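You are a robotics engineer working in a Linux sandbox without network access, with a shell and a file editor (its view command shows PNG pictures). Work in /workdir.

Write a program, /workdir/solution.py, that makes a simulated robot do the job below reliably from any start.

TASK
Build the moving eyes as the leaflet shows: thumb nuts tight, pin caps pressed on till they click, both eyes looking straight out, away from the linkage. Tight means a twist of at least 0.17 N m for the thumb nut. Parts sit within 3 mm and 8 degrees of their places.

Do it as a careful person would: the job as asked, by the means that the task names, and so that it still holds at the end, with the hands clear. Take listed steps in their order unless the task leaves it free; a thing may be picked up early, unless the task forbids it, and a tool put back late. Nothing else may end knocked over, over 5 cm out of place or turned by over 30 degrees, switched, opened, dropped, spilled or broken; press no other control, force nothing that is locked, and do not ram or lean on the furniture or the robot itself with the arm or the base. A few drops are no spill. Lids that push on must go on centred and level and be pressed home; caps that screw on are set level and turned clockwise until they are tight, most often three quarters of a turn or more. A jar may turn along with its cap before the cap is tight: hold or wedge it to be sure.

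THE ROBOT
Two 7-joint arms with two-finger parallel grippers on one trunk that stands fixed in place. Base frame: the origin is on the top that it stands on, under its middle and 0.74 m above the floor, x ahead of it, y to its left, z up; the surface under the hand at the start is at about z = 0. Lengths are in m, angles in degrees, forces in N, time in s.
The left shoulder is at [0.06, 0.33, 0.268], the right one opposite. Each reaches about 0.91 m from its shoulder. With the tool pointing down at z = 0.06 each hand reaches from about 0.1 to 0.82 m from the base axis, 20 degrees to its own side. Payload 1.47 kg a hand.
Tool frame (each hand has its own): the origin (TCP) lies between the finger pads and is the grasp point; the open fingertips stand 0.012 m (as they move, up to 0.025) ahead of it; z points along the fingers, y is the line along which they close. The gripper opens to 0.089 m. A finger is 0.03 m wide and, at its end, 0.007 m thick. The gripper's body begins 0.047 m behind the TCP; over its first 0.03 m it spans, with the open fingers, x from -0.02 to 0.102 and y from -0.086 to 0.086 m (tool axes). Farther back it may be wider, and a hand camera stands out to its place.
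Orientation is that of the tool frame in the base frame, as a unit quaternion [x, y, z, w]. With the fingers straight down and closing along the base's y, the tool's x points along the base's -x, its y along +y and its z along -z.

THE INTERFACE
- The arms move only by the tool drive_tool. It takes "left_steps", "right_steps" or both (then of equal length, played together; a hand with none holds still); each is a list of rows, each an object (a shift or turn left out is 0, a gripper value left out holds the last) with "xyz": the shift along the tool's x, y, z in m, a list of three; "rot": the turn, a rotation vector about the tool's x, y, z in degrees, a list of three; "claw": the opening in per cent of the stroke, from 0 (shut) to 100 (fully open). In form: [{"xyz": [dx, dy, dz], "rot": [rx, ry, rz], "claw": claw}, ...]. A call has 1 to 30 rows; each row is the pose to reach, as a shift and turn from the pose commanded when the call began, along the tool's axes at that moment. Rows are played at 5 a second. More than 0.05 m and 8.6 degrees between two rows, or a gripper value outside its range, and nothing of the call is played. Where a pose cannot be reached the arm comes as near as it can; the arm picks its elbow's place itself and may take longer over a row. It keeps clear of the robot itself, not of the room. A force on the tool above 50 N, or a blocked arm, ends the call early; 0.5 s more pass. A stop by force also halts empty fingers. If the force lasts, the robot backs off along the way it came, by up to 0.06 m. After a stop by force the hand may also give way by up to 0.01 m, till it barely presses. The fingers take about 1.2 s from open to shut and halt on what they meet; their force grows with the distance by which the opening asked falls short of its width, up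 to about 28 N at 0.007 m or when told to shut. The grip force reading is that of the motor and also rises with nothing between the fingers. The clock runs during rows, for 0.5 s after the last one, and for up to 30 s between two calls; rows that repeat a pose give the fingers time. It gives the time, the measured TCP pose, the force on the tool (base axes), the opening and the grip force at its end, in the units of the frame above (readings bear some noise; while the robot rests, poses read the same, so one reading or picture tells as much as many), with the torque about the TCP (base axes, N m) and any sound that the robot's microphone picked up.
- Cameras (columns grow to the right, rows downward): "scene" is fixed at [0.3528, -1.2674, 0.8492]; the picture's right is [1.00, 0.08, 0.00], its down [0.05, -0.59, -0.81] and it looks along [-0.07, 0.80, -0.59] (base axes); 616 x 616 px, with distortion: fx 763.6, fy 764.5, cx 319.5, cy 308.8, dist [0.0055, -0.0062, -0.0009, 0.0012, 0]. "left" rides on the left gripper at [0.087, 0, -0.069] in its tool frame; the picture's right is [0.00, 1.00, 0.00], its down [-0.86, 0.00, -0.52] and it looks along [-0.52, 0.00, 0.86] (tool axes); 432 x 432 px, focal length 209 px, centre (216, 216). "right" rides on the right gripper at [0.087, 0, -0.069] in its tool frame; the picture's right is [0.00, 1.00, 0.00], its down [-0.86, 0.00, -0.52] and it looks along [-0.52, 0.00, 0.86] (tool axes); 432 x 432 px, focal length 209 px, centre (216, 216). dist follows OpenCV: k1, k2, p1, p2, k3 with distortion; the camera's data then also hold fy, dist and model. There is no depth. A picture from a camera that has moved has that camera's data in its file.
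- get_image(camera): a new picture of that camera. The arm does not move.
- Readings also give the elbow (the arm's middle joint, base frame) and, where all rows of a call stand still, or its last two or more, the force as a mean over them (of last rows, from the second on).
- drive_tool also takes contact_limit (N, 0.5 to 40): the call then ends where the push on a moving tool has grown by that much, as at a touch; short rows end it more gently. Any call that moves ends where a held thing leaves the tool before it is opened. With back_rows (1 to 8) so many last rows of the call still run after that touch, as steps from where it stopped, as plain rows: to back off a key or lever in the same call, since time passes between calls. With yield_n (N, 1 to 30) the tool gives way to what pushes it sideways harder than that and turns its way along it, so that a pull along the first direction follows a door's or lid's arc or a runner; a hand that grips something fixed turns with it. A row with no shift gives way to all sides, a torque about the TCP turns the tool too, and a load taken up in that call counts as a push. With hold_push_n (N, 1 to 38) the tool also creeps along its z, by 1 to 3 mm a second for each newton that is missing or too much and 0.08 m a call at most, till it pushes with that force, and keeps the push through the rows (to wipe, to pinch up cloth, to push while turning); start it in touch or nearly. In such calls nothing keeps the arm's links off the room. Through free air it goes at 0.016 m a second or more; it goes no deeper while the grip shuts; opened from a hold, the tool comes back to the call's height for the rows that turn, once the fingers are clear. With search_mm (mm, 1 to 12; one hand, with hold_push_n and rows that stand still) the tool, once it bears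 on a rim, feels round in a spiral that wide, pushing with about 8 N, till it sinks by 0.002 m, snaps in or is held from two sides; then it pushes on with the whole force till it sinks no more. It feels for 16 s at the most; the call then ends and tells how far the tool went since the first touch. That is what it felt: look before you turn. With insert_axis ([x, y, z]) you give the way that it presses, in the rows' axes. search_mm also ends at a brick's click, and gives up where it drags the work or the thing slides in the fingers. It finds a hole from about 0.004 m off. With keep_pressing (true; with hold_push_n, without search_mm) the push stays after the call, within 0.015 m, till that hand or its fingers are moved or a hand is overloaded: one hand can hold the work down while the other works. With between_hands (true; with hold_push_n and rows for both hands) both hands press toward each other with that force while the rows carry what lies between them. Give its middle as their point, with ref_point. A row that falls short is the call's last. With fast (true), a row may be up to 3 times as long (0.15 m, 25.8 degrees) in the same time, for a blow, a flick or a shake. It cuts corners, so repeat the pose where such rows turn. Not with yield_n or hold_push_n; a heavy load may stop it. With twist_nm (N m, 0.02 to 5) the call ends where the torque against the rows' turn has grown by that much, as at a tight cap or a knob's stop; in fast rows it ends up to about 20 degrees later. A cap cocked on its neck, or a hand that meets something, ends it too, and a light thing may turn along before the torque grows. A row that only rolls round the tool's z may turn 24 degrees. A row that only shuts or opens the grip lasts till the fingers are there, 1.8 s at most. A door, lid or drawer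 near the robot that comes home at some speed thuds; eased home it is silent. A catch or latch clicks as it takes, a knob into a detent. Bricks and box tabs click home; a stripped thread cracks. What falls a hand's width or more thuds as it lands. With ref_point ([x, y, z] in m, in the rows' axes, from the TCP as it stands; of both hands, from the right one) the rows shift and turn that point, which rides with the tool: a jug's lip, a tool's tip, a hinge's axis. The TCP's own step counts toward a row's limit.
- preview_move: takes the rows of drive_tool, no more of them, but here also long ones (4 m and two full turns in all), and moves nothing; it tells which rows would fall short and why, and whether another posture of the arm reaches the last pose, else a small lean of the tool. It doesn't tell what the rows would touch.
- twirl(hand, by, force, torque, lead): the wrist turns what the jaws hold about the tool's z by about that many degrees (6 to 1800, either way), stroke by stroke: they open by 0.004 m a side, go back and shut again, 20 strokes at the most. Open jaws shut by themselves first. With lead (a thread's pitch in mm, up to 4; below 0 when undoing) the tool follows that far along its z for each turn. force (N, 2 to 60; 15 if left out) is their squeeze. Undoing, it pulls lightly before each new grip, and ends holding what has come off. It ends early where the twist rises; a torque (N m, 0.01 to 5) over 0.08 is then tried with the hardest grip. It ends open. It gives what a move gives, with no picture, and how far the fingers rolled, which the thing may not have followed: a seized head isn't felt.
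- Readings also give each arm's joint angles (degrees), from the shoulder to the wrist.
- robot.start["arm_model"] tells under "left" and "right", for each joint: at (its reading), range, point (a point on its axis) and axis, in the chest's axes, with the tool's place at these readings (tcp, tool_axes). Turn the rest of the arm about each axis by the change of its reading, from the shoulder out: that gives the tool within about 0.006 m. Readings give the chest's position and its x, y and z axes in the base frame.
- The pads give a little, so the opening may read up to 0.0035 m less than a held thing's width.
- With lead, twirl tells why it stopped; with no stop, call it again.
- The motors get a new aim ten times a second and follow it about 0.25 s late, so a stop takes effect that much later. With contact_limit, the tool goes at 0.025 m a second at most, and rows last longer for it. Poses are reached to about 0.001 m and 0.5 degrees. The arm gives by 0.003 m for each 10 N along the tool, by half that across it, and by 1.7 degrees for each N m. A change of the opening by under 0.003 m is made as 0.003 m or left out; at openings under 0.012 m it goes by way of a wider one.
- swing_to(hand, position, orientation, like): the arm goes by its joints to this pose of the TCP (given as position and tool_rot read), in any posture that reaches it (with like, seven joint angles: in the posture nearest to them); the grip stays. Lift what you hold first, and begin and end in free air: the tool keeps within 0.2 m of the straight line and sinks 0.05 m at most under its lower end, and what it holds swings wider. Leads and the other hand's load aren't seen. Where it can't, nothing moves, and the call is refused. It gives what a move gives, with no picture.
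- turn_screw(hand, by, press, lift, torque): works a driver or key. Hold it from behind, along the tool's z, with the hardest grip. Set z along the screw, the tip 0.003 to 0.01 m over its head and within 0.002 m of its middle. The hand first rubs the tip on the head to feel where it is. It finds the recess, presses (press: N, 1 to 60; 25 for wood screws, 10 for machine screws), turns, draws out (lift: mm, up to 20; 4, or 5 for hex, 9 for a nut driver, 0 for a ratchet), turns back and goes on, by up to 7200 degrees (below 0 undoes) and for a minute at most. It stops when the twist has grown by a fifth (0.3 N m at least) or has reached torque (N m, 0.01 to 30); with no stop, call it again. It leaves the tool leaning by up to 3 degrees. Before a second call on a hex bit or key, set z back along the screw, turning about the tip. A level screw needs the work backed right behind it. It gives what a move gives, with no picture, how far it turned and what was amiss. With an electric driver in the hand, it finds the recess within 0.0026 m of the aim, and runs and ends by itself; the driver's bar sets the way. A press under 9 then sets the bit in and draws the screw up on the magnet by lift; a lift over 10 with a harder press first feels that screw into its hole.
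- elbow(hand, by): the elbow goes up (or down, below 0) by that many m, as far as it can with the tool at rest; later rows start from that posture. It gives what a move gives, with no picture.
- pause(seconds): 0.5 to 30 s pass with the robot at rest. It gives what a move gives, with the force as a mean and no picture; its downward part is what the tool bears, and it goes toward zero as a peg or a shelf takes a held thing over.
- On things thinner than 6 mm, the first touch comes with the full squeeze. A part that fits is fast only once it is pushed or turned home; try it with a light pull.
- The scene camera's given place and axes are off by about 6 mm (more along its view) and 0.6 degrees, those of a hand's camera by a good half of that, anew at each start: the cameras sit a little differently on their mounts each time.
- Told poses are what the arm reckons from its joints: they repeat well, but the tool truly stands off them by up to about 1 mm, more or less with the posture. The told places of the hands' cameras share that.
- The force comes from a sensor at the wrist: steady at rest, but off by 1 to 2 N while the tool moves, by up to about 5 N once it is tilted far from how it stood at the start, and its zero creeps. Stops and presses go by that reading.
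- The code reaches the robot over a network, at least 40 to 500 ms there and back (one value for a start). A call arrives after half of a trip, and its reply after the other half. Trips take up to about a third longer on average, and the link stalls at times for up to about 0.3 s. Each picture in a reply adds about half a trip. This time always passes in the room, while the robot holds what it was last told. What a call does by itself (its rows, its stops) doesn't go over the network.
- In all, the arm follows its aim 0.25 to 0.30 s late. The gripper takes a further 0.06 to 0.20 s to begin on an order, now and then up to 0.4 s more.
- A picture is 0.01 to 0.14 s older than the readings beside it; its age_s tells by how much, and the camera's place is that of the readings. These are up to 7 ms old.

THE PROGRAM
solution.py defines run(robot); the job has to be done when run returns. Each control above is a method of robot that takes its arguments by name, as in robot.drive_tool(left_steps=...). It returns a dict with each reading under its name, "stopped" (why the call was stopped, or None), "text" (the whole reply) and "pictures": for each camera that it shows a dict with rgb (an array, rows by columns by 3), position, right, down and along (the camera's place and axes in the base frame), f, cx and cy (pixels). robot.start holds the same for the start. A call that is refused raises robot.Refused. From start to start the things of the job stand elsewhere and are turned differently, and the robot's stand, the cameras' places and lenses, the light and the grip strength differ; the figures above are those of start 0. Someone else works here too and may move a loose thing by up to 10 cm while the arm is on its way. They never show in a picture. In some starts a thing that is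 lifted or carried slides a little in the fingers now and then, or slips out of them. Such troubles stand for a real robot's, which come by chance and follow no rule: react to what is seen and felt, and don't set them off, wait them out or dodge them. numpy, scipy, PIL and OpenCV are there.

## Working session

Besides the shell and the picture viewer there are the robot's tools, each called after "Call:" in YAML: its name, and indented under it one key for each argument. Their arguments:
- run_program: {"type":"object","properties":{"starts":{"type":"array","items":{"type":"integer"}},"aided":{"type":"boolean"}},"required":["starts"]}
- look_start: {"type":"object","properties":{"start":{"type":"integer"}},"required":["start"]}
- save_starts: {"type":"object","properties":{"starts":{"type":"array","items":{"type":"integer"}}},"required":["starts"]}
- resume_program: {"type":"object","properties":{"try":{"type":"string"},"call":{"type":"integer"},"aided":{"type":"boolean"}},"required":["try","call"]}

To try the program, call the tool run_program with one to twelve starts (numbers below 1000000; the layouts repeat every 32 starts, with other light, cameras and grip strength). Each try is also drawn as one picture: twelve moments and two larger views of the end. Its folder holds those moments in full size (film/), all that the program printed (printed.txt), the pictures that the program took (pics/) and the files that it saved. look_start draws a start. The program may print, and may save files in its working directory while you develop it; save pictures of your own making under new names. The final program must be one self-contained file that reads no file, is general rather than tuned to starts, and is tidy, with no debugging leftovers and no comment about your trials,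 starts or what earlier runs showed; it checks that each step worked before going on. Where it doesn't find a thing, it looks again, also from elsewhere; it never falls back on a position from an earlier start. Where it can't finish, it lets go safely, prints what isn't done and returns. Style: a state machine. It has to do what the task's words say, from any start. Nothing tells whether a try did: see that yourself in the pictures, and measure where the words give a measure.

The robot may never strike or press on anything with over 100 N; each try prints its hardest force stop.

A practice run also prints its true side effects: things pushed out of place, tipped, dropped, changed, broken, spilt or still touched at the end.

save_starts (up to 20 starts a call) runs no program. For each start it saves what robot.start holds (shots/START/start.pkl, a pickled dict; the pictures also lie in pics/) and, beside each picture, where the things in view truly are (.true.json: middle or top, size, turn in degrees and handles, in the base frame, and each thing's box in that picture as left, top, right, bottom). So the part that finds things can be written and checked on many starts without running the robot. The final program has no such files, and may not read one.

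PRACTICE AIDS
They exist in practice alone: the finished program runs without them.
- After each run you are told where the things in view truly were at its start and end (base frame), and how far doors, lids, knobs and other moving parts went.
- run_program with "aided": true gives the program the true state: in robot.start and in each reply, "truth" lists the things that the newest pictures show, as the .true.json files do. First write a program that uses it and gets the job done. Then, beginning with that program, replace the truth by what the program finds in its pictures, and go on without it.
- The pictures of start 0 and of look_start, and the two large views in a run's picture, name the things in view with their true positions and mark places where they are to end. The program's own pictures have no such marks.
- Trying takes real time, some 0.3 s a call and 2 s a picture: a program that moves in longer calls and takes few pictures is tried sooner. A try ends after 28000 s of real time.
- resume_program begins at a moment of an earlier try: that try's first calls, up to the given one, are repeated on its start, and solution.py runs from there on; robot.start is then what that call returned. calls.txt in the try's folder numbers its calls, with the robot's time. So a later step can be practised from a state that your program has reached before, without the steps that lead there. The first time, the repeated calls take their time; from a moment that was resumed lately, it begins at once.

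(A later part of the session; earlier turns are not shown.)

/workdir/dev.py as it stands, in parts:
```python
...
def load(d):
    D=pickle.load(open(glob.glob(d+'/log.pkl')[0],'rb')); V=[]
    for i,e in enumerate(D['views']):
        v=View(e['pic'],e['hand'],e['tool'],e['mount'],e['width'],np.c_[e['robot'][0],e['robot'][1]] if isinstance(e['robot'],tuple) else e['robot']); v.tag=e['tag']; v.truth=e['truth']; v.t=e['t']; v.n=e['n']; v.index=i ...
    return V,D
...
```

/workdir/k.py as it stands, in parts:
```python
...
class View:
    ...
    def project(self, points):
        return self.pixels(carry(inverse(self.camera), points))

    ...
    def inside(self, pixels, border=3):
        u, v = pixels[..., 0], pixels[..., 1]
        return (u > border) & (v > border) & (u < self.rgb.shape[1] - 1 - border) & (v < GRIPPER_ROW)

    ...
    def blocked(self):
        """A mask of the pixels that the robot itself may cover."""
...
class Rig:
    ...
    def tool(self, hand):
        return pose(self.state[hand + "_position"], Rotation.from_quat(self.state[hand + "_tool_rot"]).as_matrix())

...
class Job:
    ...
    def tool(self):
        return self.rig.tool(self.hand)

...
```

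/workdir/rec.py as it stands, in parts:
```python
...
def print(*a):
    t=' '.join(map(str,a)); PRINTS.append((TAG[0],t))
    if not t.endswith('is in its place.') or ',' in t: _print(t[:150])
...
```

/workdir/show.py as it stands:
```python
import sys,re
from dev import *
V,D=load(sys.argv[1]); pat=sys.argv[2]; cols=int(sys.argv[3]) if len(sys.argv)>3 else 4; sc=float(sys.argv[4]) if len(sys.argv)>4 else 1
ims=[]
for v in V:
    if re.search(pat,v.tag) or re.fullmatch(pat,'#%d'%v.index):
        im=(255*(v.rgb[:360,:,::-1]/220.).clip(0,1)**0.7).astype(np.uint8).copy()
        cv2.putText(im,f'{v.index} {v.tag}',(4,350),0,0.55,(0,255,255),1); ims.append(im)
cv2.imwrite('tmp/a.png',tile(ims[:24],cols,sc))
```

```bash
cd /workdir; cat src/i_find.py src/j_table.py src/k_bench.py
```

```text
# ---------------------------------------------------------------- finding the plate

def table_grid(step, x0=-0.1, x1=0.9, y0=-0.7, y1=0.7, z=0.0):
    """Points over the table as an array of rows (y), columns (x) and coordinates."""
    x, y = np.meshgrid(np.arange(x0, x1, step), np.arange(y0, y1, step))
    return np.dstack([x, y, np.full_like(x, z)])


def visible_share(view, T, room=()):
    """How much of the plate at pose T lies in a view's open part."""
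    points = carry(T, table_grid(0.02, -0.11, 0.115, -0.08, 0.085, PLATE_TOP * MM).reshape(-1, 3))
    seen = view.unhidden(points, room) & (view.sample(view.blocked.astype(np.uint8), view.project(points)) == 0)
    return seen.mean()


def plate_guesses(view, room):
    """The poses at which the outline of the plate's top best matches a view."""
    step = 4 * MM
    grid = table_grid(step, z=PLATE_TOP * MM)
    pixels = view.project(grid)
    hidden = np.any([view.blocked] + [view.cover(*thing) for thing in room], axis=0)
    usable = view.inside(pixels) & (view.sample(hidden.astype(np.uint8), pixels) == 0)
    usable &= np.linalg.norm(grid - view.eye, axis=2) < 0.65
    colour = view.sample(cv2.GaussianBlur(view.colour, (0, 0), 0.8), pixels)
    dx, dy = (cv2.Sobel(colour, cv2.CV_32F, k, 1 - k, scale=1 / 8) for k in (1, 0))
    scale = ~grown(~usable, 1) / ((dx * dx + dy * dy).sum(2) + EDGE_CONTRAST ** 2)
    fields = [cv2.GaussianBlur((part.sum(2) * scale).astype(np.float32), (0, 0), 0.8) for part in (dx * dx - dy * dy, 2 * dx * dy)]
    outline = mark(level(rectangle(-112.5, 112.5, -86.5, 86.5), 0))
    guesses = []
    for yaw in range(0, 180, 3):
        cells = np.round(carry(flat(yaw=yaw), outline[:, :3]) / step).astype(int) + 37
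        angles = 2 * (np.arctan2(outline[:, 4], outline[:, 3]) + math.radians(yaw + 90))
        scores = 0
        for field, values in zip(fields, (np.cos(angles), np.sin(angles))):
            kernel = np.zeros((75, 75), np.float32)
            np.add.at(kernel, (cells[:, 1], cells[:, 0]), values)
            scores = scores + cv2.filter2D(field, -1, kernel, borderType=cv2.BORDER_CONSTANT)
        peak = np.unravel_index(scores.argmax(), scores.shape)
        guesses.append((scores[peak], flat(*grid[peak][:2], 0, yaw)))
    chosen = []
    for _, T in sorted(guesses, key=lambda guess: -guess[0]):
        if len(chosen) < 3 and all(apart(T, U)[0] > 0.02 or apart(T, U)[1] > 12 for U in chosen):
            chosen.append(T)
    return chosen


def find_plate(view, room, fitted=()):
    """The plate's pose from one view, or None; the fitted parts are given in its frame."""
    best, score = None, 0.55
    for guess, turn in itertools.product(plate_guesses(view, room), (0, 180)):
        if visible_share(view, guess, room) > 0.55:
            T = guess @ turned(z=turn)
            others = [*room, *((part.kind.shape, T @ part.pose) for part in fitted)]
            T, _ = sweep([view], PLATE, T, 6 * MM, 2 * MM, (-2, 0, 2), others)
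            T, support = fit([view], PLATE, T, spread(4, 4, 3, 0.3, 0.3, 3), others)
            if support > score:
                best, score = flat(*T[:2, 3], 0, yaw_of(T)), support
    return best


def plate_in(view, plate, room):
    """The plate's pose as one view has it, whose camera may sit a centimetre off its told place."""
    back = unit(view.eye - plate[:3, 3])
    guesses = [sweep([view], PLATE, pose(depth * MM * back) @ plate, 12 * MM, 1.5 * MM, (-1, 1), room) for depth in range(-15, 16, 5)]
    return fit([view], PLATE, max(guesses, key=lambda guess: guess[1])[0], spread(5, 5, 5, 0.5, 0.5, 3), room)[0]


def calibrate(views, plate, room):
    """The camera's mount and the plate's pose that fit views from several sides; with the least support."""
    sigma = np.r_[spread(20, 20, 0.01, 0.01, 0.01, 5), spread(4, 4, 7, 0.3, 0.3, 0.25)]
    seen, step = [plate_in(view, plate, room) for view in views], np.zeros(12)

    def misfit(step):
        moved = [view.tool @ NOMINAL_MOUNT @ nudge(step[6:]) @ inverse(view.camera) @ T for view, T in zip(views, seen)]
        errors = [step_between(plate @ nudge(step[:6]), T) / spread(0.4, 0.4, 0.4, 0.15, 0.15, 0.15) for T in moved]
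        return np.concatenate(errors + [step / sigma])

    for _ in range(3):
        step = least_squares(misfit, step, x_scale=sigma, loss="soft_l1", f_scale=2).x
        for view in views:
            view.mount = NOMINAL_MOUNT @ nudge(step[6:])
        seen, supports = zip(*(fit([view], PLATE, plate @ nudge(step[:6]), spread(3, 3, 3, 0.5, 0.5, 1), room) for view in views))
    plate = plate @ nudge(step[:6])
    return views[0].mount, flat(*plate[:2, 3], 0, yaw_of(plate)), min(supports)


# ---------------------------------------------------------------- the bare table and what stands on it

def pixel_grid(view):
    rows, columns = np.mgrid[:view.rgb.shape[0], :view.rgb.shape[1]]
    return np.dstack([columns, rows])


def in_front(view, floor):
    """A mask of the pixels that show the table's level, before the leaflets and not far off."""
    ground = view.on_level(pixel_grid(view), 0.0)
    behind = carry(inverse(floor), ground)[..., 1]
    return (behind < -0.02) & (behind > -0.5) & (np.linalg.norm(ground - view.eye, axis=2) < 0.7) & ~view.blocked


def table_tint(views, floor):
    """The commonest tint before the leaflets, as a camera renders it."""
    tints = np.vstack([cv2.GaussianBlur(view.colour, (0, 0), 2)[in_front(view, floor)][:, 1:] for view in views])
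    counts, *ticks = np.histogram2d(*tints.T, bins=100, range=[(-0.25, 0.25)] * 2)
    peak = np.unravel_index(ndimage.gaussian_filter(counts, 1).argmax(), counts.shape)
    return np.median(tints[np.linalg.norm(tints - [ticks[0][peak[0]], ticks[1][peak[1]]], axis=1) < 0.015], axis=0)


def smooth_table(view, tint, floor, hidden):
    """A mask of the wide, smooth stretches that have the table's tint."""
    slope = np.sqrt(cv2.GaussianBlur(view.slopes[..., 2], (0, 0), 0.7))
    likely = (np.linalg.norm(cv2.GaussianBlur(view.colour, (0, 0), 1.2)[..., 1:] - tint, axis=2) < 0.04) & ~hidden
    front = in_front(view, floor) & likely
    if not front.any():
        return front
    smooth = likely & (slope < 0.012 + 1.6 * np.median(slope[front]))
    labels, count = ndimage.label(grown(~grown(~smooth, 1), 1))
    areas = np.bincount(labels[front], minlength=count + 1) * (view.eye[2] / view.f) ** 2
    areas[0] = 0
    return (areas > 0.003)[labels]


class Scene:
    """A view split into the bare table and the patches that stand out from it."""

    def __init__(self, view, tint, floor, hidden):
        self.view, self.hidden = view, hidden
        smooth = smooth_table(view, tint, floor, hidden)
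        weighted = np.dstack([view.colour, np.ones(smooth.shape)]).astype(np.float32) * smooth[..., None]
        spread_out = sum(weight * cv2.GaussianBlur(weighted, (0, 0), size) for size, weight in ((4, 1), (20, 0.01)))
        self.contrast = view.colour - spread_out[..., :3] / np.maximum(spread_out[..., 3:], 1e-9)
        alike = np.linalg.norm(self.contrast * [1, 1.6, 1.6], axis=2) < 0.13
        self.table = ndimage.binary_propagation(smooth, mask=smooth | (alike & grown(smooth, 5) & ~hidden))

    def patches(self):
        """Yields a mask for each patch of a part's size that lies mostly amid the table."""
        rest = ndimage.binary_fill_holes(~self.table & ~self.hidden)
        labels, _ = ndimage.label(grown(~grown(~rest, 1), 1))
        for label, window in enumerate(ndimage.find_objects(labels), 1):
            rows, columns = np.nonzero(labels[window] == label)
            points = self.view.on_level(np.c_[columns + window[1].start, rows + window[0].start], 0.008)
            if len(points) > 20 and 0.009 < np.ptp(points, axis=0).max() < 0.135:
                mask = labels == label
                if self.table[grown(mask, 4) & ~grown(mask, 2)].mean() > 0.45:
                    yield mask, points


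def foot_line(views, tints, floor):
    """The floor frame, refined by where the bare table ends at the leaflets."""
    rims = []
    for view in views:
        scene = Scene(view, tints[view.hand], floor, view.blocked)
        points = view.on_level(pixel_grid(view)[grown(scene.table, 1) & ~scene.table & ~view.blocked], 0.0)
        rims.append(points[(abs(carry(inverse(floor), points)[:, 1]) < 0.03) & (np.linalg.norm(points - view.eye, axis=1) < 0.6)])
    refined, count = leaning_plane(np.vstack(rims), yaw_of(floor) + np.arange(-4, 4.1, 0.2), 1.5 * MM)
    return refined if count > 150 else floor


# ---------------------------------------------------------------- telling the parts

@dataclasses.dataclass(eq=False)
class Part:
    """A part as it was seen."""
    kind: Kind
    pose: np.ndarray
    merit: float = 1.0      # how well its model matched, from 0 to 1
    range: float = 0.0      # how far it was from the camera

    @property
    def trust(self):
        return self.merit - 0.6 * self.range


def paint_misfit(kind, contrast):
    """How far colours, given against the table's, lie from a kind's paint; a glint bleaches metal."""
    paint, (darkest, lightest), light = np.array(kind.paint[:2]), kind.paint[2:], contrast[..., 0]
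    glint = (light > 0.3) & (kind in (NUT, STRAP))
    share = np.clip(contrast[..., 1:] @ paint / (paint @ paint + 1e-9), np.where(glint, 0.0, 0.4), 1.5)
    return np.maximum(np.linalg.norm(contrast[..., 1:] - share[..., None] * paint, axis=-1),
                      0.5 * np.maximum(darkest - light, light - lightest))


def toward_iris(view, T, others=()):
    """An eyeball's pose, turned about its own axis to where the picture shows the green iris."""
    ball = EYE.shape.solids[0]
    around, up = np.meshgrid(np.radians(np.arange(0, 360, 3)), np.radians(np.arange(-30, 80, 3)))
    normals = np.dstack([np.cos(up) * np.cos(around), np.cos(up) * np.sin(around), np.sin(up)]).reshape(-1, 3)
    points = carry(T, ball.centre + ball.radius * normals)
    sight = view.eye - points
    facing = (normals @ T[:3, :3].T * sight).sum(1) / np.linalg.norm(sight, axis=1)
    weights = np.cos(up).ravel() * facing * (facing > 0.2) * view.unhidden(points, others)
    if not weights.any():
        return T
    colour = view.sample(view.colour, view.project(points))
    colour = colour - np.median(colour[weights > 0], axis=0)
    iris = np.clip(np.maximum(-colour[:, 1] / 0.08, -colour[:, 0] - 0.3), 0, 1) - 0.4
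    turns = np.arange(0, 360, 2)
    gazes = np.c_[np.cos(np.radians(turns)), np.sin(np.radians(turns)), np.zeros(len(turns))]
    scores = (gazes @ normals.T > 0.85) @ (weights * iris) - 0.01 * gazes @ unit(carry(inverse(T), view.eye))
    return T @ turned(z=turns[scores.argmax()])


def seek(view, kind, guess, others=(), turns=(-4, -2, 0, 2, 4)):
    """Finds an upright part within some millimetres of a guess; returns its pose and the share of its edges found."""
    sigma = spread(2, 2, 0.01, 0.01, 0.01, 0.01 if kind.like is ANY_TURN else 5)
    step = np.clip(np.linalg.norm(view.eye - guess[:3, 3]) / 150, MM, 1.5 * MM)
    T, _ = sweep([view], kind.shape, guess, 7.5 * MM, step, (0,) if kind.round else turns, others)
    T, support = fit([view], kind.shape, T, sigma, others)
    if kind is CRANK:
        T, support = fit([view], kind.shape, sweep([view], kind.shape, T, MM, 0.5 * MM, range(0, 360, 8), others)[0], sigma, others)
    elif kind is EYE:
        T, support = fit([view], kind.shape, toward_iris(view, T, others), sigma, others)
    return flat(*T[:2, 3], guess[2, 3], yaw_of(T)), support


def on_its_head(view, kind, T, others):
    """Whether a round part shows better upside down than upright at pose T. Any tilt lifts an eyeball off its flat."""
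    shape, sigma = BARE_BALL if kind is EYE else kind.shape, spread(2, 2, 0.01, 0.01, 0.01, 0.01)
    upended, _ = sweep([view], shape, kind.upended(T), 6 * MM, MM)
    return fit([view], shape, upended, sigma, others)[1] > fit([view], shape, T, sigma, others)[1] + 0.03


def recognise(scene, mask, points):
    """The part that best explains a patch, or None."""
    view, best = scene.view, None
    _, sides, heading = cv2.minAreaRect((points[:, :2] / MM).astype(np.float32))
    heading += 90 * (sides[1] > sides[0])
    for kind in KINDS:
        length = np.ptp(kind.shape.corners[:, 0]) / MM
        if paint_misfit(kind, scene.contrast[mask].mean(0)) > 0.075 or not 0.6 * length < max(sides) < 1.2 * length + 28:
            continue
        middle = view.on_level([columns.mean(), rows.mean()], 0.4 * kind.height)
        turns = (-9, -4, 0, 4, 9, 171, 176, 180, 184, 189)[:10 // len(kind.like)]
        T, support = seek(view, kind, flat(*middle[:2], 0, heading), turns=turns)
        cover = view.cover(kind.shape, T)
        overlap = (cover & mask).sum() / ((cover & ~scene.hidden) | mask).sum()
        merit = support * overlap * (cover & ~scene.hidden).sum() / max(cover.sum(), 1)
        if best is None or merit > best.merit:
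            best = Part(kind, T, merit, np.linalg.norm(view.eye - T[:3, 3]))
    return best


# ---------------------------------------------------------------- what is known of the bench

class Relief:
    """How high unknown things may stand on the table, carved down by each picture. It serves as a shape."""
    STEP = 0.01

    def __init__(self, floor, feet):
        self.cells = table_grid(self.STEP, -0.2, 0.95, -0.85, 0.85)
        self.levels = np.arange(0, 0.235, self.STEP)
        self.corners = np.array([self.cells[0, 0], self.cells[-1, -1] + UP * self.levels[-1]])
        self.bare = np.zeros(self.cells.shape[:2], bool)
        self.clear = np.zeros((len(self.levels),) + self.bare.shape, bool)
        self.clear[0] = carry(inverse(floor), self.cells)[..., 1] > -0.015
        for foot in feet:
            self.clear[0] |= np.linalg.norm(self.cells[..., :2] - foot[:2], axis=2) < 0.095
        self.field = None

    def carve(self, view, table, known):
        """Clears the space through which the view sees the table or things of known shape."""
        unknown = grown(~grown(table | known, 1), 1)
        passed = grown(~grown(unknown, 6), 6)
        pixels = view.project(self.cells)
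        self.bare |= view.inside(pixels) & (view.sample(table.astype(np.uint8), pixels) > 0)
        for clear, z in zip(self.clear, self.levels):
            pixels = view.project(self.cells + UP * z)
            clear |= view.inside(pixels) & (view.sample(passed.astype(np.uint8), pixels) > 0)
        self.field = None

    def distance(self, points):
        """How far each point lies from anything unknown."""
        if self.field is None:
            free = np.logical_or.accumulate(self.clear, axis=0)
            self.field = (ndimage.distance_transform_edt(np.pad(free, ((0, 6), (0, 0), (0, 0)), constant_values=True)) - 0.7) * self.STEP
        return ndimage.map_coordinates(self.field, ((points - self.cells[0, 0]) / self.STEP).T[::-1], order=1, mode="nearest")


class Bench:
    """The leaflets, the plate, the parts fitted to it and those that lie loose."""

    def __init__(self, floor, tints, feet):
        self.floor, self.tints = floor, tints
        self.relief = Relief(floor, feet)
        self.along = np.arange(-1.5, 1.5, 4 * MM)
        self.gaps = np.zeros((8, len(self.along)), bool)
        self.room = self.fixtures()
        self.plate = None
        self.fitted = {}
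        self.loose = []

    def fixtures(self):
        """The wall, the pole's foot and the leaflets; these stand wherever the table was not seen through their plane."""
        labels, _ = ndimage.label(self.gaps.sum(0) < 2)
        runs = [self.along[window] / MM for window, in ndimage.find_objects(labels)]
        boards = [board_shape(run[0] - 3, run[-1] + 3) for run in runs if run[-1] - run[0] > 100]
        return [(shape, self.floor) for shape in boards + [wall_shape()]] + [POLE_FOOT]

    def assembly(self, but=None):
        """The plate and the fitted parts as (shape, pose)s."""
        if self.plate is None:
            return []
        return [(PLATE, self.plate)] + [(part.kind.shape, self.plate @ part.pose)
                                        for name, part in self.fitted.items() if name != but]

    def top(self):
        """The height of the plate with what is fitted to it."""
        return max(carry(T, shape.corners)[:, 2].max() for shape, T in self.assembly())

    def around(self, but=None):
        """All that stands on the table but the leaflets and the assembly."""
        return [(self.relief, np.eye(4))] + [(part.kind.shape, part.pose) for part in self.loose if part is not but]

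    def clutter(self):
        """All that a hand has to pass over, with a block for the assembly."""
        block = [] if self.plate is None else [(Shape([box(-113, 113, -87, 87, 0, self.top() / MM)]), self.plate)]
        return self.around() + block

    def seat(self, step):
        """A step's place in the plate's frame, as the parts that bear it were last seen."""
        frames = [self.fitted[name].pose if name in self.fitted else np.eye(4) for name, _, _ in step.points]
        points = np.array([carry(T, (x * MM, y * MM, 0))[:2] for T, (_, x, y) in zip(frames, step.points)])
        dx, dy = points[-1] - points[0]
        yaw = math.degrees(math.atan2(dy, dx)) if len(points) > 1 else yaw_of(frames[0])
        return flat(*points.mean(0), step.z * MM, yaw + step.turn)

    def take_in(self, view, held=()):
        """Updates the loose parts, the relief and the leaflets' ends from a view; returns the parts that it shows."""
        known = np.any([np.zeros_like(view.blocked)] + [view.cover(*thing, 4) for thing in self.assembly()], axis=0)
        blocked = np.any([view.blocked] + [view.cover(*thing, 6) for thing in held], axis=0)
        scene = Scene(view, self.tints[view.hand], self.floor, known | blocked)
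        for part in list(self.loose):
            cover = view.cover(part.kind.shape, part.pose)
            if cover.sum() > 60 and scene.table[cover].mean() > 0.5 and seek(view, part.kind, part.pose)[1] < 0.55:
                self.loose.remove(part)
        shown = [recognise(scene, *patch) for patch in scene.patches()]
        shown = [self.note(part) for part in shown if part and part.merit > 0.36 and part.range < 0.62]
        for part in self.loose:
            known |= view.cover(part.kind.shape, part.pose, 3)
        self.relief.carve(view, scene.table, known & ~blocked)
        heights = np.linspace(0.015, 0.12, len(self.gaps))[:, None]
        plane = np.dstack(np.broadcast_arrays(self.along, heights / math.tan(math.radians(BOARD_LEAN)), heights))
        pixels = view.project(carry(self.floor, plane))
        self.gaps |= view.inside(pixels) & (view.sample(scene.table.astype(np.uint8), pixels) > 0)
        self.room = self.fixtures()
        return shown

    def note(self, seen):
        """Enters a sighting, unless a better one of that spot is known; returns the entry that stands."""
        rivals = [part for part in self.loose if part.kind.shape.distance(
            carry(inverse(part.pose), [seen.pose[:3, 3] + UP * 4 * MM]))[0] < 0.008 or apart(part.pose, seen.pose)[0] < 0.018]
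        best = max(rivals, key=lambda part: part.trust, default=None)
        if best and best.trust > seen.trust and not (seen.merit > 0.5 and seen.range < 0.26):
            return best
        self.loose = [part for part in self.loose if part not in rivals] + [seen]
        return seen

    def clear(self, part):
        """Forgets whatever else was thought to stand where a part has been found."""
        middle = carry(part.pose, part.kind.middle)
        self.loose = [known for known in self.loose if known.kind is not part.kind or np.linalg.norm(known.pose[:3, 3] - middle) > 0.025]
        self.relief.clear[0] |= part.kind.shape.distance(carry(inverse(part.pose), self.relief.cells.reshape(-1, 3) + UP * middle[2])
                                                         ).reshape(self.relief.bare.shape) < 0.015
        self.relief.field = None

    def follow_plate(self, views, held=()):
        """Measures the plate anew, also where it has been moved; tells whether it was seen."""
        for moved in (False, True):
            guess = find_plate(views[-1], [*self.room, *held], self.fitted.values()) if moved else self.plate
            if guess is None:
                break
            guess = flat(*guess[:2, 3], 0, yaw_of(guess))
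            others = [*self.room, *held, *((part.kind.shape, guess @ part.pose) for part in self.fitted.values())]
            T, _ = sweep(views, PLATE, guess, 4 * MM, MM, (-1, 0, 1), others)
            T, support = fit(views, PLATE, T, spread(3, 3, 0.7, 0.15, 0.15, 2), others)
            if support > 0.5:
                self.plate = T
                return True
        return False

    def seen_in_place(self, step, views, least, proud=0.0):
        """The pose of a step's part if the views show such a share of its edges in its place, or up to so many mm over it."""
        kind, seat, others = step.kind, self.plate @ self.seat(step), self.assembly(but=step.name)
        sigma = spread(1.5, 1.5, 0.3 + proud, 0.3, 0.3, 0.01 if kind.like is ANY_TURN else 4)
        fits = [fit(views, kind.shape, raised(seat, height * MM), sigma, others) for height in np.arange(0, proud + 1, 2)]
        T, support = max(fits, key=lambda result: result[1])
        if kind is EYE:
            view = max(views, key=lambda view: unit(carry(inverse(T), view.eye))[0])
            if abs(kind.askew(toward_iris(view, T, others), seat)) > 45 and unit(carry(inverse(T), view.eye))[0] > 0.2:
                return None
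        return T if support > least and apart(T, seat)[0] < (2.8 + proud) * MM and abs(kind.askew(T, seat)) < 7 else None

    def uncovered(self):
        """The steps whose parts are fitted and not held down by another."""
        def covers(over, part):
            edges = carry(inverse(over.pose) @ raised(part.pose, 3 * MM), part.kind.shape.edges[:, :3])
            return over.pose[2, 3] > part.pose[2, 3] and over.kind.shape.distance(edges).min() < 0

        return [step for step in STEPS if step.name in self.fitted
                and not any(covers(over, self.fitted[step.name]) for over in self.fitted.values())]

    def follow_part(self, name, views, held=()):
        """Measures a fitted part anew, within the play that it has; returns the share of its edges found."""
        part = self.fitted[name]
        others = [*self.assembly(but=name), *held]
        sigma = spread(0.8, 0.8, 0.01, 0.01, 0.01, 0.01 if part.kind.like is ANY_TURN else 3)
        T, support = fit(views, part.kind.shape, self.plate @ part.pose, sigma, others)
        if support > 0.4:
            part.pose = inverse(self.plate) @ T
        return support
```

```bash
cd /workdir; cat src/l_plan.py; cat dev.py err_lib.py | head -80
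```

```text
# ---------------------------------------------------------------- choosing grasps and viewpoints

PICK_OPENING, RELEASE_OPENING, SQUEEZE = 12 * MM, 8 * MM, 8 * MM
APPROACH = 0.075
MOST_LEAN_AT_SEAT = 22
LEANS = ((0,), (12, -12, 22, -22), (33, -33, 45, -45))
SKEWS = (0, 20, -20, 35, -35)
INSETS = (0, 9)
LEAST_SCORE = 0.004


def grasp_pose(kind, hold, turn, lean, inset):
    """The tool's pose in a part's frame. At turn 0 the camera is on its -x side; leaning pads take it near their low corner."""
    from_corner = 14 - 0.3 * abs(lean) + inset
    tips = max(kind.tips * (abs(lean) <= MOST_LEAN_AT_SEAT), 1.8 + from_corner * abs(math.sin(math.radians(lean))))
    aside = (16 - from_corner) * np.sign(lean)
    return downward(hold * MM, 0, tips * MM, turn) @ turned(y=lean) @ flat(aside * MM, 0, -finger_reach(kind.width * MM))


def fingertips_on(point, yaw, lean):
    """The tool's pose with its shut fingertips on a point; leaning ones touch it with their low corner."""
    return downward(*point, yaw) @ turned(y=lean) @ flat(0.014 * np.sign(lean), 0, -finger_reach(0))


def rolled(T, degrees):
    """Tool poses from T on, rolled by up to so many degrees."""
    return [T @ turned(z=roll) for roll in range(0, degrees + 1, 30)]


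def finger_gap(T, width, things):
    """The least gap between a hand and some (shape, pose)s, also where a pin points at a finger's face."""
    fingers = finger_shape(round(width / MM))
    pins = [fingers.distance(carry(inverse(T) @ place, shape.corners)).min()
            for shape, place in things if isinstance(shape, Shape)]
    return min([hand_gap(T, width, things)] + pins)


@dataclasses.dataclass(eq=False)
class Move:
    """How a part is taken, and how it is turned at its place or on which free spot it is set down."""
    score: float
    part: Part
    hand: str
    hold: float
    turn: float
    lean: float
    skew: float = 0.0       # the fingers come down askew by so much and turn the part as they shut
    inset: float = 0.0      # leaning pads take it so much farther from their low corner
    seat_turn: float = 0.0
    spot: np.ndarray = None
    rest = np.eye(4)

    @property
    def grasp(self):
        return grasp_pose(self.part.kind, self.hold, self.turn, self.lean, self.inset)

    @property
    def pick(self):
        """The tool's pose in the base frame as the fingers begin to shut."""
        return self.part.pose @ grasp_pose(self.part.kind, self.hold, self.turn + self.skew, self.lean, self.inset)

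    @property
    def width(self):
        return self.part.kind.width * MM

    @property
    def opening(self):
        return self.width + 0.7 * abs(self.skew) * MM + PICK_OPENING


class Planner:
    """Chooses the hand, the grasp and, where one grasp cannot do both ends, a spot to change it."""

    def __init__(self, mover, bench):
        self.mover, self.bench = mover, bench
        self.failures = []

    def prospect(self, hand, T):
        """From 1 down to 0 at a pose in which this hand has already failed."""
        gaps = [apart(T, U) for failed, U in self.failures if failed == hand]
        return math.prod(1 - math.exp(-(distance / 0.04) ** 2) * (0.4 + 0.6 * math.exp(-(angle / 40) ** 2)) for distance, angle in gaps)

    def comfort(self, hand, T, width, things, wanted, above=None):
        """How well a hand fits in at a pose that it comes down to: from 1 down to 0, and 0 where it does not."""
        above = raised(T, APPROACH) if above is None else above
        checks = (lambda: (carry(T, hand_points(round(width / MM)))[:, 2].min() + 0.3 * MM) / MM,
                  lambda: self.mover.ease(hand, above, T), lambda: (hand_gap(T, width, self.bench.room) - MM) / 0.02,
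                  lambda: (finger_gap(T, width, things) - 0.5 * MM) / wanted,
                  lambda: (min(hand_gap(U, width, self.bench.room) for U in between(T, above, 0.04)) - MM) / 0.02)
        least = 1.0
        for check in checks:
            least = min(least, check())
            if least <= 0:
                return 0.0
        return least * self.prospect(hand, T)

    def at_table(self, move):
        """The comfort of taking a part where it lies."""
        things = self.bench.around(but=move.part) + self.bench.assembly()
        return self.comfort(move.hand, move.pick, move.opening, things, 0.01, backed(move.pick, APPROACH))

    def at_seat(self, move, seat):
        """The comfort of fitting a part; a nut needs room for the strokes of the wrist as well."""
        kind = move.part.kind
        T = raised(seat, (min(kind.proud, 2) + 3.5) * MM) @ turned(z=move.seat_turn) @ move.grasp
        if abs(move.lean) > MOST_LEAN_AT_SEAT * (kind is not NUT) or move.hold not in kind.holds or move.inset:
            return 0.0
        if kind is EYE and abs(wrap(move.turn - 180)) > 60:
            return 0.0
        if kind is NUT:
            return self.stroke(move.hand, T)[0]
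        return self.comfort(move.hand, T, kind.width * MM + RELEASE_OPENING, self.bench.around(but=move.part) + self.bench.assembly(), 0.003)

    def stroke(self, hand, T, joints=None):
        """The comfort and the length in degrees of the best stroke round a nut from a pose, in any posture or in the given one."""
        options, room = [(0.0, 60)], 1.0
        for length in range(0, 151, 30):
            poses = rolled(T, length)
            room = min(room, self.comfort(hand, poses[-1], NUT.width * MM + PICK_OPENING, self.bench.around(), 0.003))
            ease = self.mover.ease(hand, raised(T, APPROACH), *poses) if joints is None else self.mover.ease_from(hand, joints, poses)
            if min(room, ease) <= 0:
                break
            if length >= 60:
                options.append((min(room, ease) * length / 150, length))
        return max(options)

    def work(self, hand, T, kind):
        """The poses that the hand goes through as it fits a part at a pose."""
        return rolled(T, self.stroke(hand, T)[1] if kind is NUT else 0)

    def grasps(self, part, leans, awkward=False):
        """The moves by which a part can be taken, the best first; if awkward, also askew, by its ends or by its top."""
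        kind, moves = part.kind, []
        turns, holds, skews, insets = range(0, 360, 15 if kind.round else 180), kind.holds, SKEWS[:1], INSETS[:1]
        if awkward and kind.round:
            insets = INSETS
        elif awkward:
            end = round(kind.shape.corners[:, 0].max() / MM) - 15
            holds, skews = (*holds, end, -end), SKEWS
        for hand, *style in itertools.product(HANDS, holds, turns, leans, skews, insets):
            move = Move(0.0, part, hand, *style)
            move.score = self.at_table(move) * (1 - abs(move.lean) / 60) * (1 - abs(move.skew) / 48) * (1 - move.inset / 20)
            if move.score > LEAST_SCORE:
                moves.append(move)
        return sorted(moves, key=lambda move: -move.score)

    def direct(self, grasps, seat, known):
        """The best of these grasps that also fits the part, or None; known keeps the comforts at the seat."""
        best = None
        for grasp, seat_turn in ((grasp, turn) for grasp in grasps for turn in grasp.part.kind.like):
            if best and grasp.score < best.score:
                break
            move = dataclasses.replace(grasp, seat_turn=seat_turn)
            key = move.hand, move.lean, move.inset, move.hold * (-1 if seat_turn == 180 else 1), (move.turn + seat_turn) % 360
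            if key not in known:
                known[key] = self.at_seat(move, seat)
            move.score = min(move.score, known[key]) * (1 - self.awkwardness(move, seat))
            if known[key] > 0.03 and (best is None or move.score > best.score):
                best = move
        return best

    def awkwardness(self, move, seat):
        """A small cost for a wrist that is far turned, and for an iris that looks away from the camera."""
        shoulder = self.mover.rig.arms[move.hand]
        rolls = [wrap(yaw_of(T @ move.grasp) - shoulder.polar(T[:3, 3])[1])
                 for T in (move.part.pose, seat @ turned(z=move.seat_turn))]
        rolls = [wrap(roll - 180) for roll in rolls]
        cost = (abs(rolls[0]) + abs(rolls[1]) + abs(rolls[0] - rolls[1])) / 4000
        return cost + (abs(wrap(move.turn - 180)) / 300 if move.part.kind is EYE else 0.0)

    def free_spots(self, hands, near):
        """Bare spots with room around them that these hands reach well, the best first."""
        bench, cells = self.bench, self.bench.relief.cells[::2, ::2]
        bare = ndimage.distance_transform_edt(bench.relief.bare)[::2, ::2] * Relief.STEP
        cells, bare = cells[bare > 0.03], bare[bare > 0.03]
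        room = np.min([shape.distance(carry(inverse(T), cells + UP * 5 * MM)) for shape, T in bench.clutter() + bench.room], axis=0)
        radii = {hand: np.linalg.norm(cells[:, :2] - arm.shoulder[:2], axis=1) for hand, arm in self.mover.rig.arms.items()}
        reach = np.min([0.22 - abs(radii[hand] - 0.48) for hand in hands] + [radii[hand] - 0.2 for hand in HANDS] + [cells[:, 0] - 0.1], axis=0)
        scores = np.minimum(np.minimum(room, bare + 0.02), np.minimum(reach + 0.02, 0.085)) - 0.05 * np.linalg.norm(cells - near, axis=1)
        spots = []
        for cell in cells[np.argsort(-np.where((room > 0.035) & (reach > 0), scores, -1))][:((room > 0.035) & (reach > 0)).sum()]:
            if len(spots) < 6 and all(np.linalg.norm(cell - spot) > 0.07 for spot in spots):
                spots.append(cell)
        return spots

    def set_down(self, move, spot, yaw):
        """The move that leaves the part on a spot, scored by how well it goes there."""
        place = flat(*spot[:2], 0, yaw) @ move.rest
        things = self.bench.clutter() + self.bench.room
        outline = carry(place, move.part.kind.shape.corners) + UP * 5 * MM
        gap = min(shape.distance(carry(inverse(T), outline)).min() for shape, T in things if T is not move.part.pose)
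        comfort = self.comfort(move.hand, place @ move.grasp, move.opening, self.bench.around(but=move.part) + self.bench.assembly(), 0.01)
        return dataclasses.replace(move, spot=place, score=min(move.score, comfort, gap / 0.025))

    def relay(self, grasps, seat, known, leans):
        """The best move that sets a part down where a second grasp can fit it, or None."""
        firsts = [move for hand in HANDS for move in [move for move in grasps if move.hand == hand][:1]]
        best = None
        for first, hands in ((first, {first.hand, hand}) for first in firsts for hand in HANDS):
            for spot in self.free_spots(hands, first.part.pose[:3, 3])[:3]:
                for move in sorted((self.set_down(first, spot, yaw) for yaw in range(0, 360, 30)), key=lambda move: -move.score):
                    if move.score < (1.15 * best.score if best else LEAST_SCORE):
                        break
                    there = dataclasses.replace(first.part, pose=move.spot)
                    onward = self.direct(self.grasps(there, leans), seat, known)
                    if onward and (best is None or min(move.score, onward.score) > best.score):
                        best = dataclasses.replace(move, score=min(move.score, onward.score))
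                    if first.part.kind.like is ANY_TURN:
                        break
                if best and best.score > 0.7 * first.score:
                    return best
        return best

    def choose(self, step):
        """The best move toward a step, or None. Plain grasps are weighed first, and awkward ones only at need."""
        seat, known = self.bench.plate @ self.bench.seat(step), {}
        parts = sorted((part for part in self.bench.loose if part.kind is step.kind), key=lambda part: -part.trust)
        grasps, moves = {part: [] for part in parts}, []
        for leans in LEANS[:2]:
            for part in parts:
                grasps[part] = sorted(grasps[part] + self.grasps(part, leans), key=lambda move: -move.score)
                moves += filter(None, [self.direct(grasps[part], seat, known)])
                if any(move.score > 0.45 and move.part.merit > 0.5 for move in moves):
                    return max(moves, key=lambda move: move.score + move.part.trust)
        for part in parts:
            if not grasps[part] or grasps[part][0].score < 0.4:
                grasps[part] = self.grasps(part, sum(LEANS, ()), awkward=True)
                moves += filter(None, [self.direct(grasps[part], seat, known)])
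            relay = self.relay(grasps[part], seat, known, LEANS[0]) or self.relay(grasps[part], seat, known, LEANS[1])
            if relay:
                moves.append(dataclasses.replace(relay, score=0.6 * relay.score))
        return max(moves, key=lambda move: move.score, default=None)


class Scout:
    """Chooses where a camera should look next: at what was seen least, and where a part went missing."""

    def __init__(self, mover, bench):
        self.mover, self.bench = mover, bench
        cells = table_grid(0.03, -0.02, 0.86, -0.72, 0.72).reshape(-1, 3)
        behind = carry(inverse(bench.floor), cells)[:, 1]
        reach = np.min([np.linalg.norm(cells[:, :2] - arm.shoulder[:2], axis=1) for arm in mover.rig.arms.values()], axis=0)
        self.cells = cells[(behind < 0.09) & (behind > -0.55) & (reach > 0.09) & (reach < 0.78)]
        self.wanted = np.ones(len(self.cells))
        self.stations = [station for hand in HANDS for station in self.stations_of(hand)]

    def in_sight(self, camera, spheres):
        """Which cells lie well within the picture from a camera pose, near and not behind the spheres."""
        x, y, z = carry(inverse(camera), self.cells).T
        across, down = abs(x) / np.maximum(z, 1e-3), y / np.maximum(z, 1e-3)
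        rays = self.cells - camera[:3, 3]
        distances, offsets = np.linalg.norm(rays, axis=1), spheres[:, :3] - camera[:3, 3]
        along = rays / distances[:, None] @ offsets.T
        behind = ((offsets ** 2).sum(1) - along ** 2 < (spheres[:, 3] + 0.01) ** 2) & (along > 0) & (along < distances[:, None])
        framed = (across < 0.92) & (down > -0.92) & ((down < 0.15) | ((down < 0.55) & (across < 0.3)))
        return framed & (distances < 0.5) & ~behind.any(1)

    def stations_of(self, hand):
        """Yields (hand, pose, cells in sight) for high poses all over an arm's reach."""
        arm = self.mover.rig.arms[hand]
        for radius, bearing, roll in itertools.product((0.3, 0.43, 0.56), range(-90, 91, 20), (45, 110, 180, 250, 315)):
            T = flat(*arm.shoulder[:2], 0, bearing) @ downward(radius, 0, 0.29, roll)
            if hand_gap(T, STROKE, self.bench.room) > 0.025 and self.mover.ease(hand, T) > 0.4:
                spheres = np.vstack([self.mover.rivals[hand], links(arm.spheres(self.mover.posture(hand, T)[1]), last=4)])
                yield hand, T, self.in_sight(T @ NOMINAL_MOUNT, spheres)

    def close_ups(self, point):
        """(hand, pose, line of sight, worth) for the poses that show a point from near by."""
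        things, options = self.bench.clutter(), []
        for hand, yaw, (back, height) in itertools.product(HANDS, range(0, 360, 30), ((0.04, 0.12), (0.07, 0.17), (0.15, 0.2), (-0.15, 0.17))):
            T = flat(*point[:2], 0, yaw) @ downward(-back, 0, height)
            if hand_gap(T, STROKE, self.bench.room + things) > 0.02 and (ease := self.mover.ease(hand, T)) > 0.15:
                options.append((hand, T, unit(point - (T @ NOMINAL_MOUNT)[:3, 3]), min(ease, 0.5) - height - 0.5 * abs(back)))
        return options

    def note(self, view):
        seen = self.in_sight(view.camera, view.robot)
        seen[seen] = view.unhidden(self.cells[seen], self.bench.room + self.bench.assembly())
        self.wanted[seen] *= 0.01

    def doubt(self, point, radius):
        """Asks for new looks around a point."""
        self.wanted = np.maximum(self.wanted, 3 * np.exp(-(np.linalg.norm(self.cells[:, :2] - point[:2], axis=1) / radius) ** 2))

    def next_station(self, least=0.0):
        """Takes the most telling station off the list; None if none would show so many wanted cells."""
        weights = self.wanted * ~np.any([shape.distance(carry(inverse(T), self.cells + UP * MM)) < 0
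                                         for shape, T in self.bench.room + self.bench.assembly()[:1]], axis=0)
        if self.bench.plate is not None:
            weights = weights * np.clip((0.75 - np.linalg.norm(self.cells - self.bench.plate[:3, 3], axis=1)) / 0.25, 0.02, 1)
        gains = [weights[seen].sum() for _, _, seen in self.stations]
        if not gains or max(gains) <= least:
            return None
        worths = [(gain > least) * gain * (0.4 if self.mover.parked(hand) else 1) for gain, (hand, _, _) in zip(gains, self.stations)]
        hand, T, seen = self.stations.pop(int(np.argmax(worths)))
        self.wanted[seen] *= 0.6
        return hand, T
from k import *
import pickle,time
from tile import tile
np.set_printoptions(precision=3,suppress=True,linewidth=200)
MOUNT0=pose((0.0867,0,-0.0694),np.array([[0,1,0],unit([-0.856,0,-0.517]),unit([-0.517,0,0.856])]).T)
def mkview(e,mount=MOUNT0,src='tool'):
    p=e['pic']; C=pose(p['position'],Rotation.from_matrix(np.array([p['right'],p['down'],p['along']]).T).as_matrix())
    T=C@inverse(MOUNT0)
    if src=='tool': T[:3,3]=e['tools'][e['hand']][:3,3]
    return View(p,T,mount,e['widths'][e['hand']])
def overlay(v,items,s=3,crop=None,size=None,gain=0.7):
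    im=(255*(v.rgb[...,::-1]/230.).clip(0,1)**gain).astype(np.uint8)
    pts=[]
    for k,(shape,T) in enumerate(items):
        sm=visible_edges(v,shape,T,items[:k]+items[k+1:]); pts.append(v.project(carry(T,sm[:,:3])))
    if crop=='auto':
        P=v.project(carry(items[0][1],items[0][0].corners)); c=(P.min(0)+P.max(0))/2; r=(P.max(0)-P.min(0)).max()/2*1.15+5
        size=size or 300; s=size/2/r; o=c-r; W=H=size
    else: o=np.array([-.5,-.5]); W=int(432*s); H=int(360*s)
    im=cv2.warpAffine(im,np.array([[s,0,-s*o[0]],[0,s,-s*o[1]]]),(W,H),flags=cv2.INTER_CUBIC)
    for k,P in enumerate(pts):
        for p in (P-o)*s: cv2.circle(im,(int(p[0]*8),int(p[1]*8)),8,[(0,255,0),(255,0,255),(255,255,0)][min(k,2)],-1,cv2.LINE_AA,3)
    return im
def bundle(groups,builder,params,free,fitmount=True,psig=2.0,its=(6,5,4,3,3,2,2,2,1.5,1.5,1.5,1.5),tsig=None,vsig=None):
    """groups: list of [views,T]; each has own pose. Shared mount per call."""
    P=dict(params); P0=dict(params); G=len(groups); nf=len(free)
    tsig=spread(10,10,2,0.3,0.3,10) if tsig is None else tsig
    T0=[g[1].copy() for g in groups]
    for reach in its:
        sh=builder(**P); shs=[builder(**{**P,k:P[k]+1e-3}) for k in free]
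        n=nf+6+6*G; A=np.zeros((n,n)); b=np.zeros(n); stats=[]
        for gi,g in enumerate(groups):
            for v in g[0]:
                T=g[1]; eye=carry(inverse(T),v.eye); S=sh.samples(eye); idx=np.flatnonzero(sh.facing(S,eye))
                idx=idx[v.unhidden(carry(T,S[idx,:3]),g[2] if len(g)>2 else ())]; idx=idx[~sh.hides(eye,S[idx,:3],-0.12e-3)]
                if not len(idx): continue
                r,Js,Jc,w,c=match_edges(v,S[idx],T,reach)
                J=np.zeros((len(r),n))
                for j,s2 in enumerate(shs):
                    S2=s2.samples(eye)
                    if len(S2)==len(S): J[:,j]=((S2[idx,:3]-S[idx,:3])*Js[:,:3]).sum(1)/1e-3
                if fitmount: J[:,nf:nf+6]=Jc
                J[:,nf+6+6*gi:nf+12+6*gi]=Js
                ww=w*c*robust(r,reach); A+=(J.T*ww)@J; b+=(J.T*ww)@r; stats.append((np.sqrt((w*c*r*r).sum()/(w*c).sum()),(w*c*np.exp(-(r/1.2)**2)).sum()/w.sum()))
            sl=slice(nf+6+6*gi,nf+12+6*gi); A[sl,sl]+=np.diag(1/tsig**2); b[sl]-=step_between(T0[gi],g[1])/tsig**2
        A[:nf,:nf]+=np.eye(nf)/psig**2; b[:nf]-=np.array([P[k]-P0[k] for k in free])/psig**2
        A[nf:nf+6,nf:nf+6]+=np.diag(1/spread(3,3,3,1,1,1)**2)
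        d=np.linalg.solve(A,b)
        for j,k in enumerate(free): P[k]+=d[j]
        for gi,g in enumerate(groups):
            g[1]=g[1]@nudge(d[nf+6+6*gi:nf+12+6*gi])
            for v in g[0]: v.mount=v.mount@nudge(d[nf:nf+6])
    sd=np.sqrt(np.diag(np.linalg.inv(A)))
    print(' '.join(f'{k}={P[k]:.2f}({sd[j]:.2f})' for j,k in enumerate(free))); print('rms,support',np.mean(stats,0))
    return P
def tri(obs):
    A=np.zeros((3,3));b=np.zeros(3)
    for v,p in obs:
        d=unit(v.rays(np.array(p,float))); M=np.eye(3)-np.outer(d,d); A+=M; b+=M@v.eye
    return np.linalg.solve(A,b)
import glob
def load(d):
    D=pickle.load(open(glob.glob(d+'/log.pkl')[0],'rb')); V=[]
    for i,e in enumerate(D['views']):
        v=View(e['pic'],e['hand'],e['tool'],e['mount'],e['width'],np.c_[e['robot'][0],e['robot'][1]] if isinstance(e['robot'],tuple) else e['robot']); v.tag=e['tag']; v.truth=e['truth']; v.t=e['t']; v.n=e['n']; v.index=i; V.append(v)
    return V,D
NAMES={'gear motor':MOTOR,'motor strap':STRAP,'thumb nut':NUT,'white spacer':SPACER,'blue eye lever':LEVER,'orange crank wheel':CRANK,'red tie bar':TIE,'green link':LINK,'pin cap':CAP,'eyeball':EYE}
def tpose(t):
    return flat(t['centre'][0],t['centre'][1],t['foot_top_z'][0],t['yaw']-90*(t['name'] in('eyeball','orange crank wheel')))
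def all_truth(V):
    T=[]
    for v in V:
        for t in v.truth or []:
            if not any(u['name']==t['name'] and np.hypot(u['centre'][0]-t['centre'][0],u['centre'][1]-t['centre'][1])<0.003 for u in T): T.append(t)
    return T
SURVEYS=sorted(glob.glob('runs/014_*'))+['runs/012_start0','runs/012_start15']
from dev import *
KN={k.name:k for k in KINDS}
def nearest_t(v,kind,T):
    c=[t for t in v.truth or [] if NAMES.get(t['name']) is kind]
```

```bash
cd /workdir; cat > d74.py <<'E'
# loose parts of a kind as the job knew them, with the truth
from err_lib import *
import sys,re
V,D=load('runs/'+sys.argv[1]); name=sys.argv[2]; last=None
for e in D['events']:
    s=e['snap']
    if not s: continue
    now=[(p[:2,3].round(3).tolist(),round(m,2),round(r,2)) for k,p,m,r in s['loose'] if name in k]
    if now!=last: print(e['tag'],e['n'],e['views'],now)
    last=now
E
python3 d74.py 041_start105 spacer
```

```text
0:orient 10 6 []
0:calibrate 28 10 [([0.124, -0.173], np.float64(0.72), np.float64(0.35)), ([0.191, -0.006], np.float64(0.74), np.float64(0.44))]
0:calibrate 48 14 [([0.118, -0.177], np.float64(0.74), np.float64(0.36)), ([0.183, -0.008], np.float64(0.68), np.float64(0.31))]
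0:review 48 14 [([0.119, -0.178], np.float64(0.76), np.float64(0.36)), ([0.182, -0.003], np.float64(0.77), np.float64(0.44))]
0:survey 77 20 [([0.119, -0.178], np.float64(0.76), np.float64(0.36)), ([0.183, -0.003], np.float64(0.75), np.float64(0.36))]
1:hunt 160 39 [([0.119, -0.178], np.float64(0.76), np.float64(0.36)), ([0.183, -0.002], np.float64(0.56), np.float64(0.22))]
1:hunt 185 45 [([0.119, -0.178], np.float64(0.76), np.float64(0.36)), ([0.182, -0.004], np.float64(0.7), np.float64(0.33))]
1:inspect 196 48 [([0.119, -0.178], np.float64(0.76), np.float64(0.36))]
1:approach 201 49 [([0.119, -0.178], np.float64(0.76), np.float64(0.36)), ([0.772, -0.288], np.float64(0.43), np.float64(0.22))]
2:approach 228 54 [([0.772, -0.288], np.float64(0.43), np.float64(0.22)), ([0.119, -0.179], np.float64(0.72), np.float64(0.23))]
3:set_down 300 74 [([0.772, -0.288], np.float64(0.43), np.float64(0.22)), ([0.119, -0.178], np.float64(0.7), np.float64(0.26))]
4:approach 394 95 [([0.772, -0.288], np.float64(0.43), np.float64(0.22)), ([0.119, -0.179], np.float64(0.58), np.float64(0.2))]
4:grasp 397 96 [([0.772, -0.288], np.float64(0.43), np.float64(0.22))]
4:recover 399 97 [([0.772, -0.288], np.float64(0.43), np.float64(0.22)), ([0.028, -0.176], np.float64(0.78), np.float64(0.24))]
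4:approach 404 98 [([0.772, -0.288], np.float64(0.43), np.float64(0.22)), ([0.029, -0.176], np.float64(0.69), np.float64(0.2))]
4:grasp 409 99 [([0.772, -0.288], np.float64(0.43), np.float64(0.22))]
```

```bash
cd /workdir; python3 show.py runs/041_start105 '#(45|46|47|48|102|103|104|105|106|107|108|109)' 4 0.8; python3 - <<'E'
from err_lib import *
V,D=load('runs/041_start105')
p=np.array([0.183,-0.003,0.009])
for v in V[39:49]+V[102:]:
    px=v.project(p); print(v.index,v.tag,v.hand,v.tool[:3,3].round(2),px.round(), bool(v.inside(px[None])[0]) and bool(v.blocked[int(px[1]),int(px[0])]))
E
```

```text
39 1:hunt right [ 0.48 -0.26  0.29] [ 84. 263.] False
40 1:hunt right [0.34 0.   0.29] [157. 206.] False
41 1:hunt right [0.25 0.2  0.29] [329.  36.] False
42 1:hunt right [0.31 0.2  0.17] [-18.  41.] False
43 1:hunt right [0.38 0.05 0.2 ] [383. 131.] False
44 1:hunt right [0.3  0.07 0.17] [169. 258.] False
45 1:inspect right [ 0.35 -0.11  0.12] [-17.  68.] False
46 1:inspect right [ 0.38 -0.17  0.12] [191. 342.] False
47 1:inspect right [ 0.33 -0.18  0.12] [398. 261.] False
48 1:approach right [ 0.6  -0.24  0.1 ] [-59. 347.] False
102 5:search right [ 0.48 -0.26  0.29] [-70. -15.] False
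103 5:search right [ 0.61 -0.23  0.29] [532. 116.] False
104 5:search right [ 0.61 -0.23  0.29] [  96. -871.] False
105 5:search right [ 0.61 -0.43  0.29] [335. 326.] True
106 5:search right [ 0.61 -0.43  0.29] [634.  80.] False
107 5:search right [ 0.61 -0.43  0.29] [ 97. 326.] True
108 5:search right [ 0.61 -0.23  0.29] [102. 300.] True
109 5:search right [ 0.48 -0.4   0.29] [297. 315.] True
110 5:search right [ 0.61 -0.23  0.29] [311. 306.] True
111 5:search right [ 0.48 -0.4   0.29] [ 179. -992.] False
112 5:search right [ 0.48 -0.26  0.29] [267. 298.] False
113 5:search right [ 0.54 -0.05  0.29] [123. 275.] True
114 5:search right [ 0.48 -0.26  0.29] [ 265. -416.] False
115 5:search right [ 0.61 -0.43  0.29] [-231.   30.] False
```

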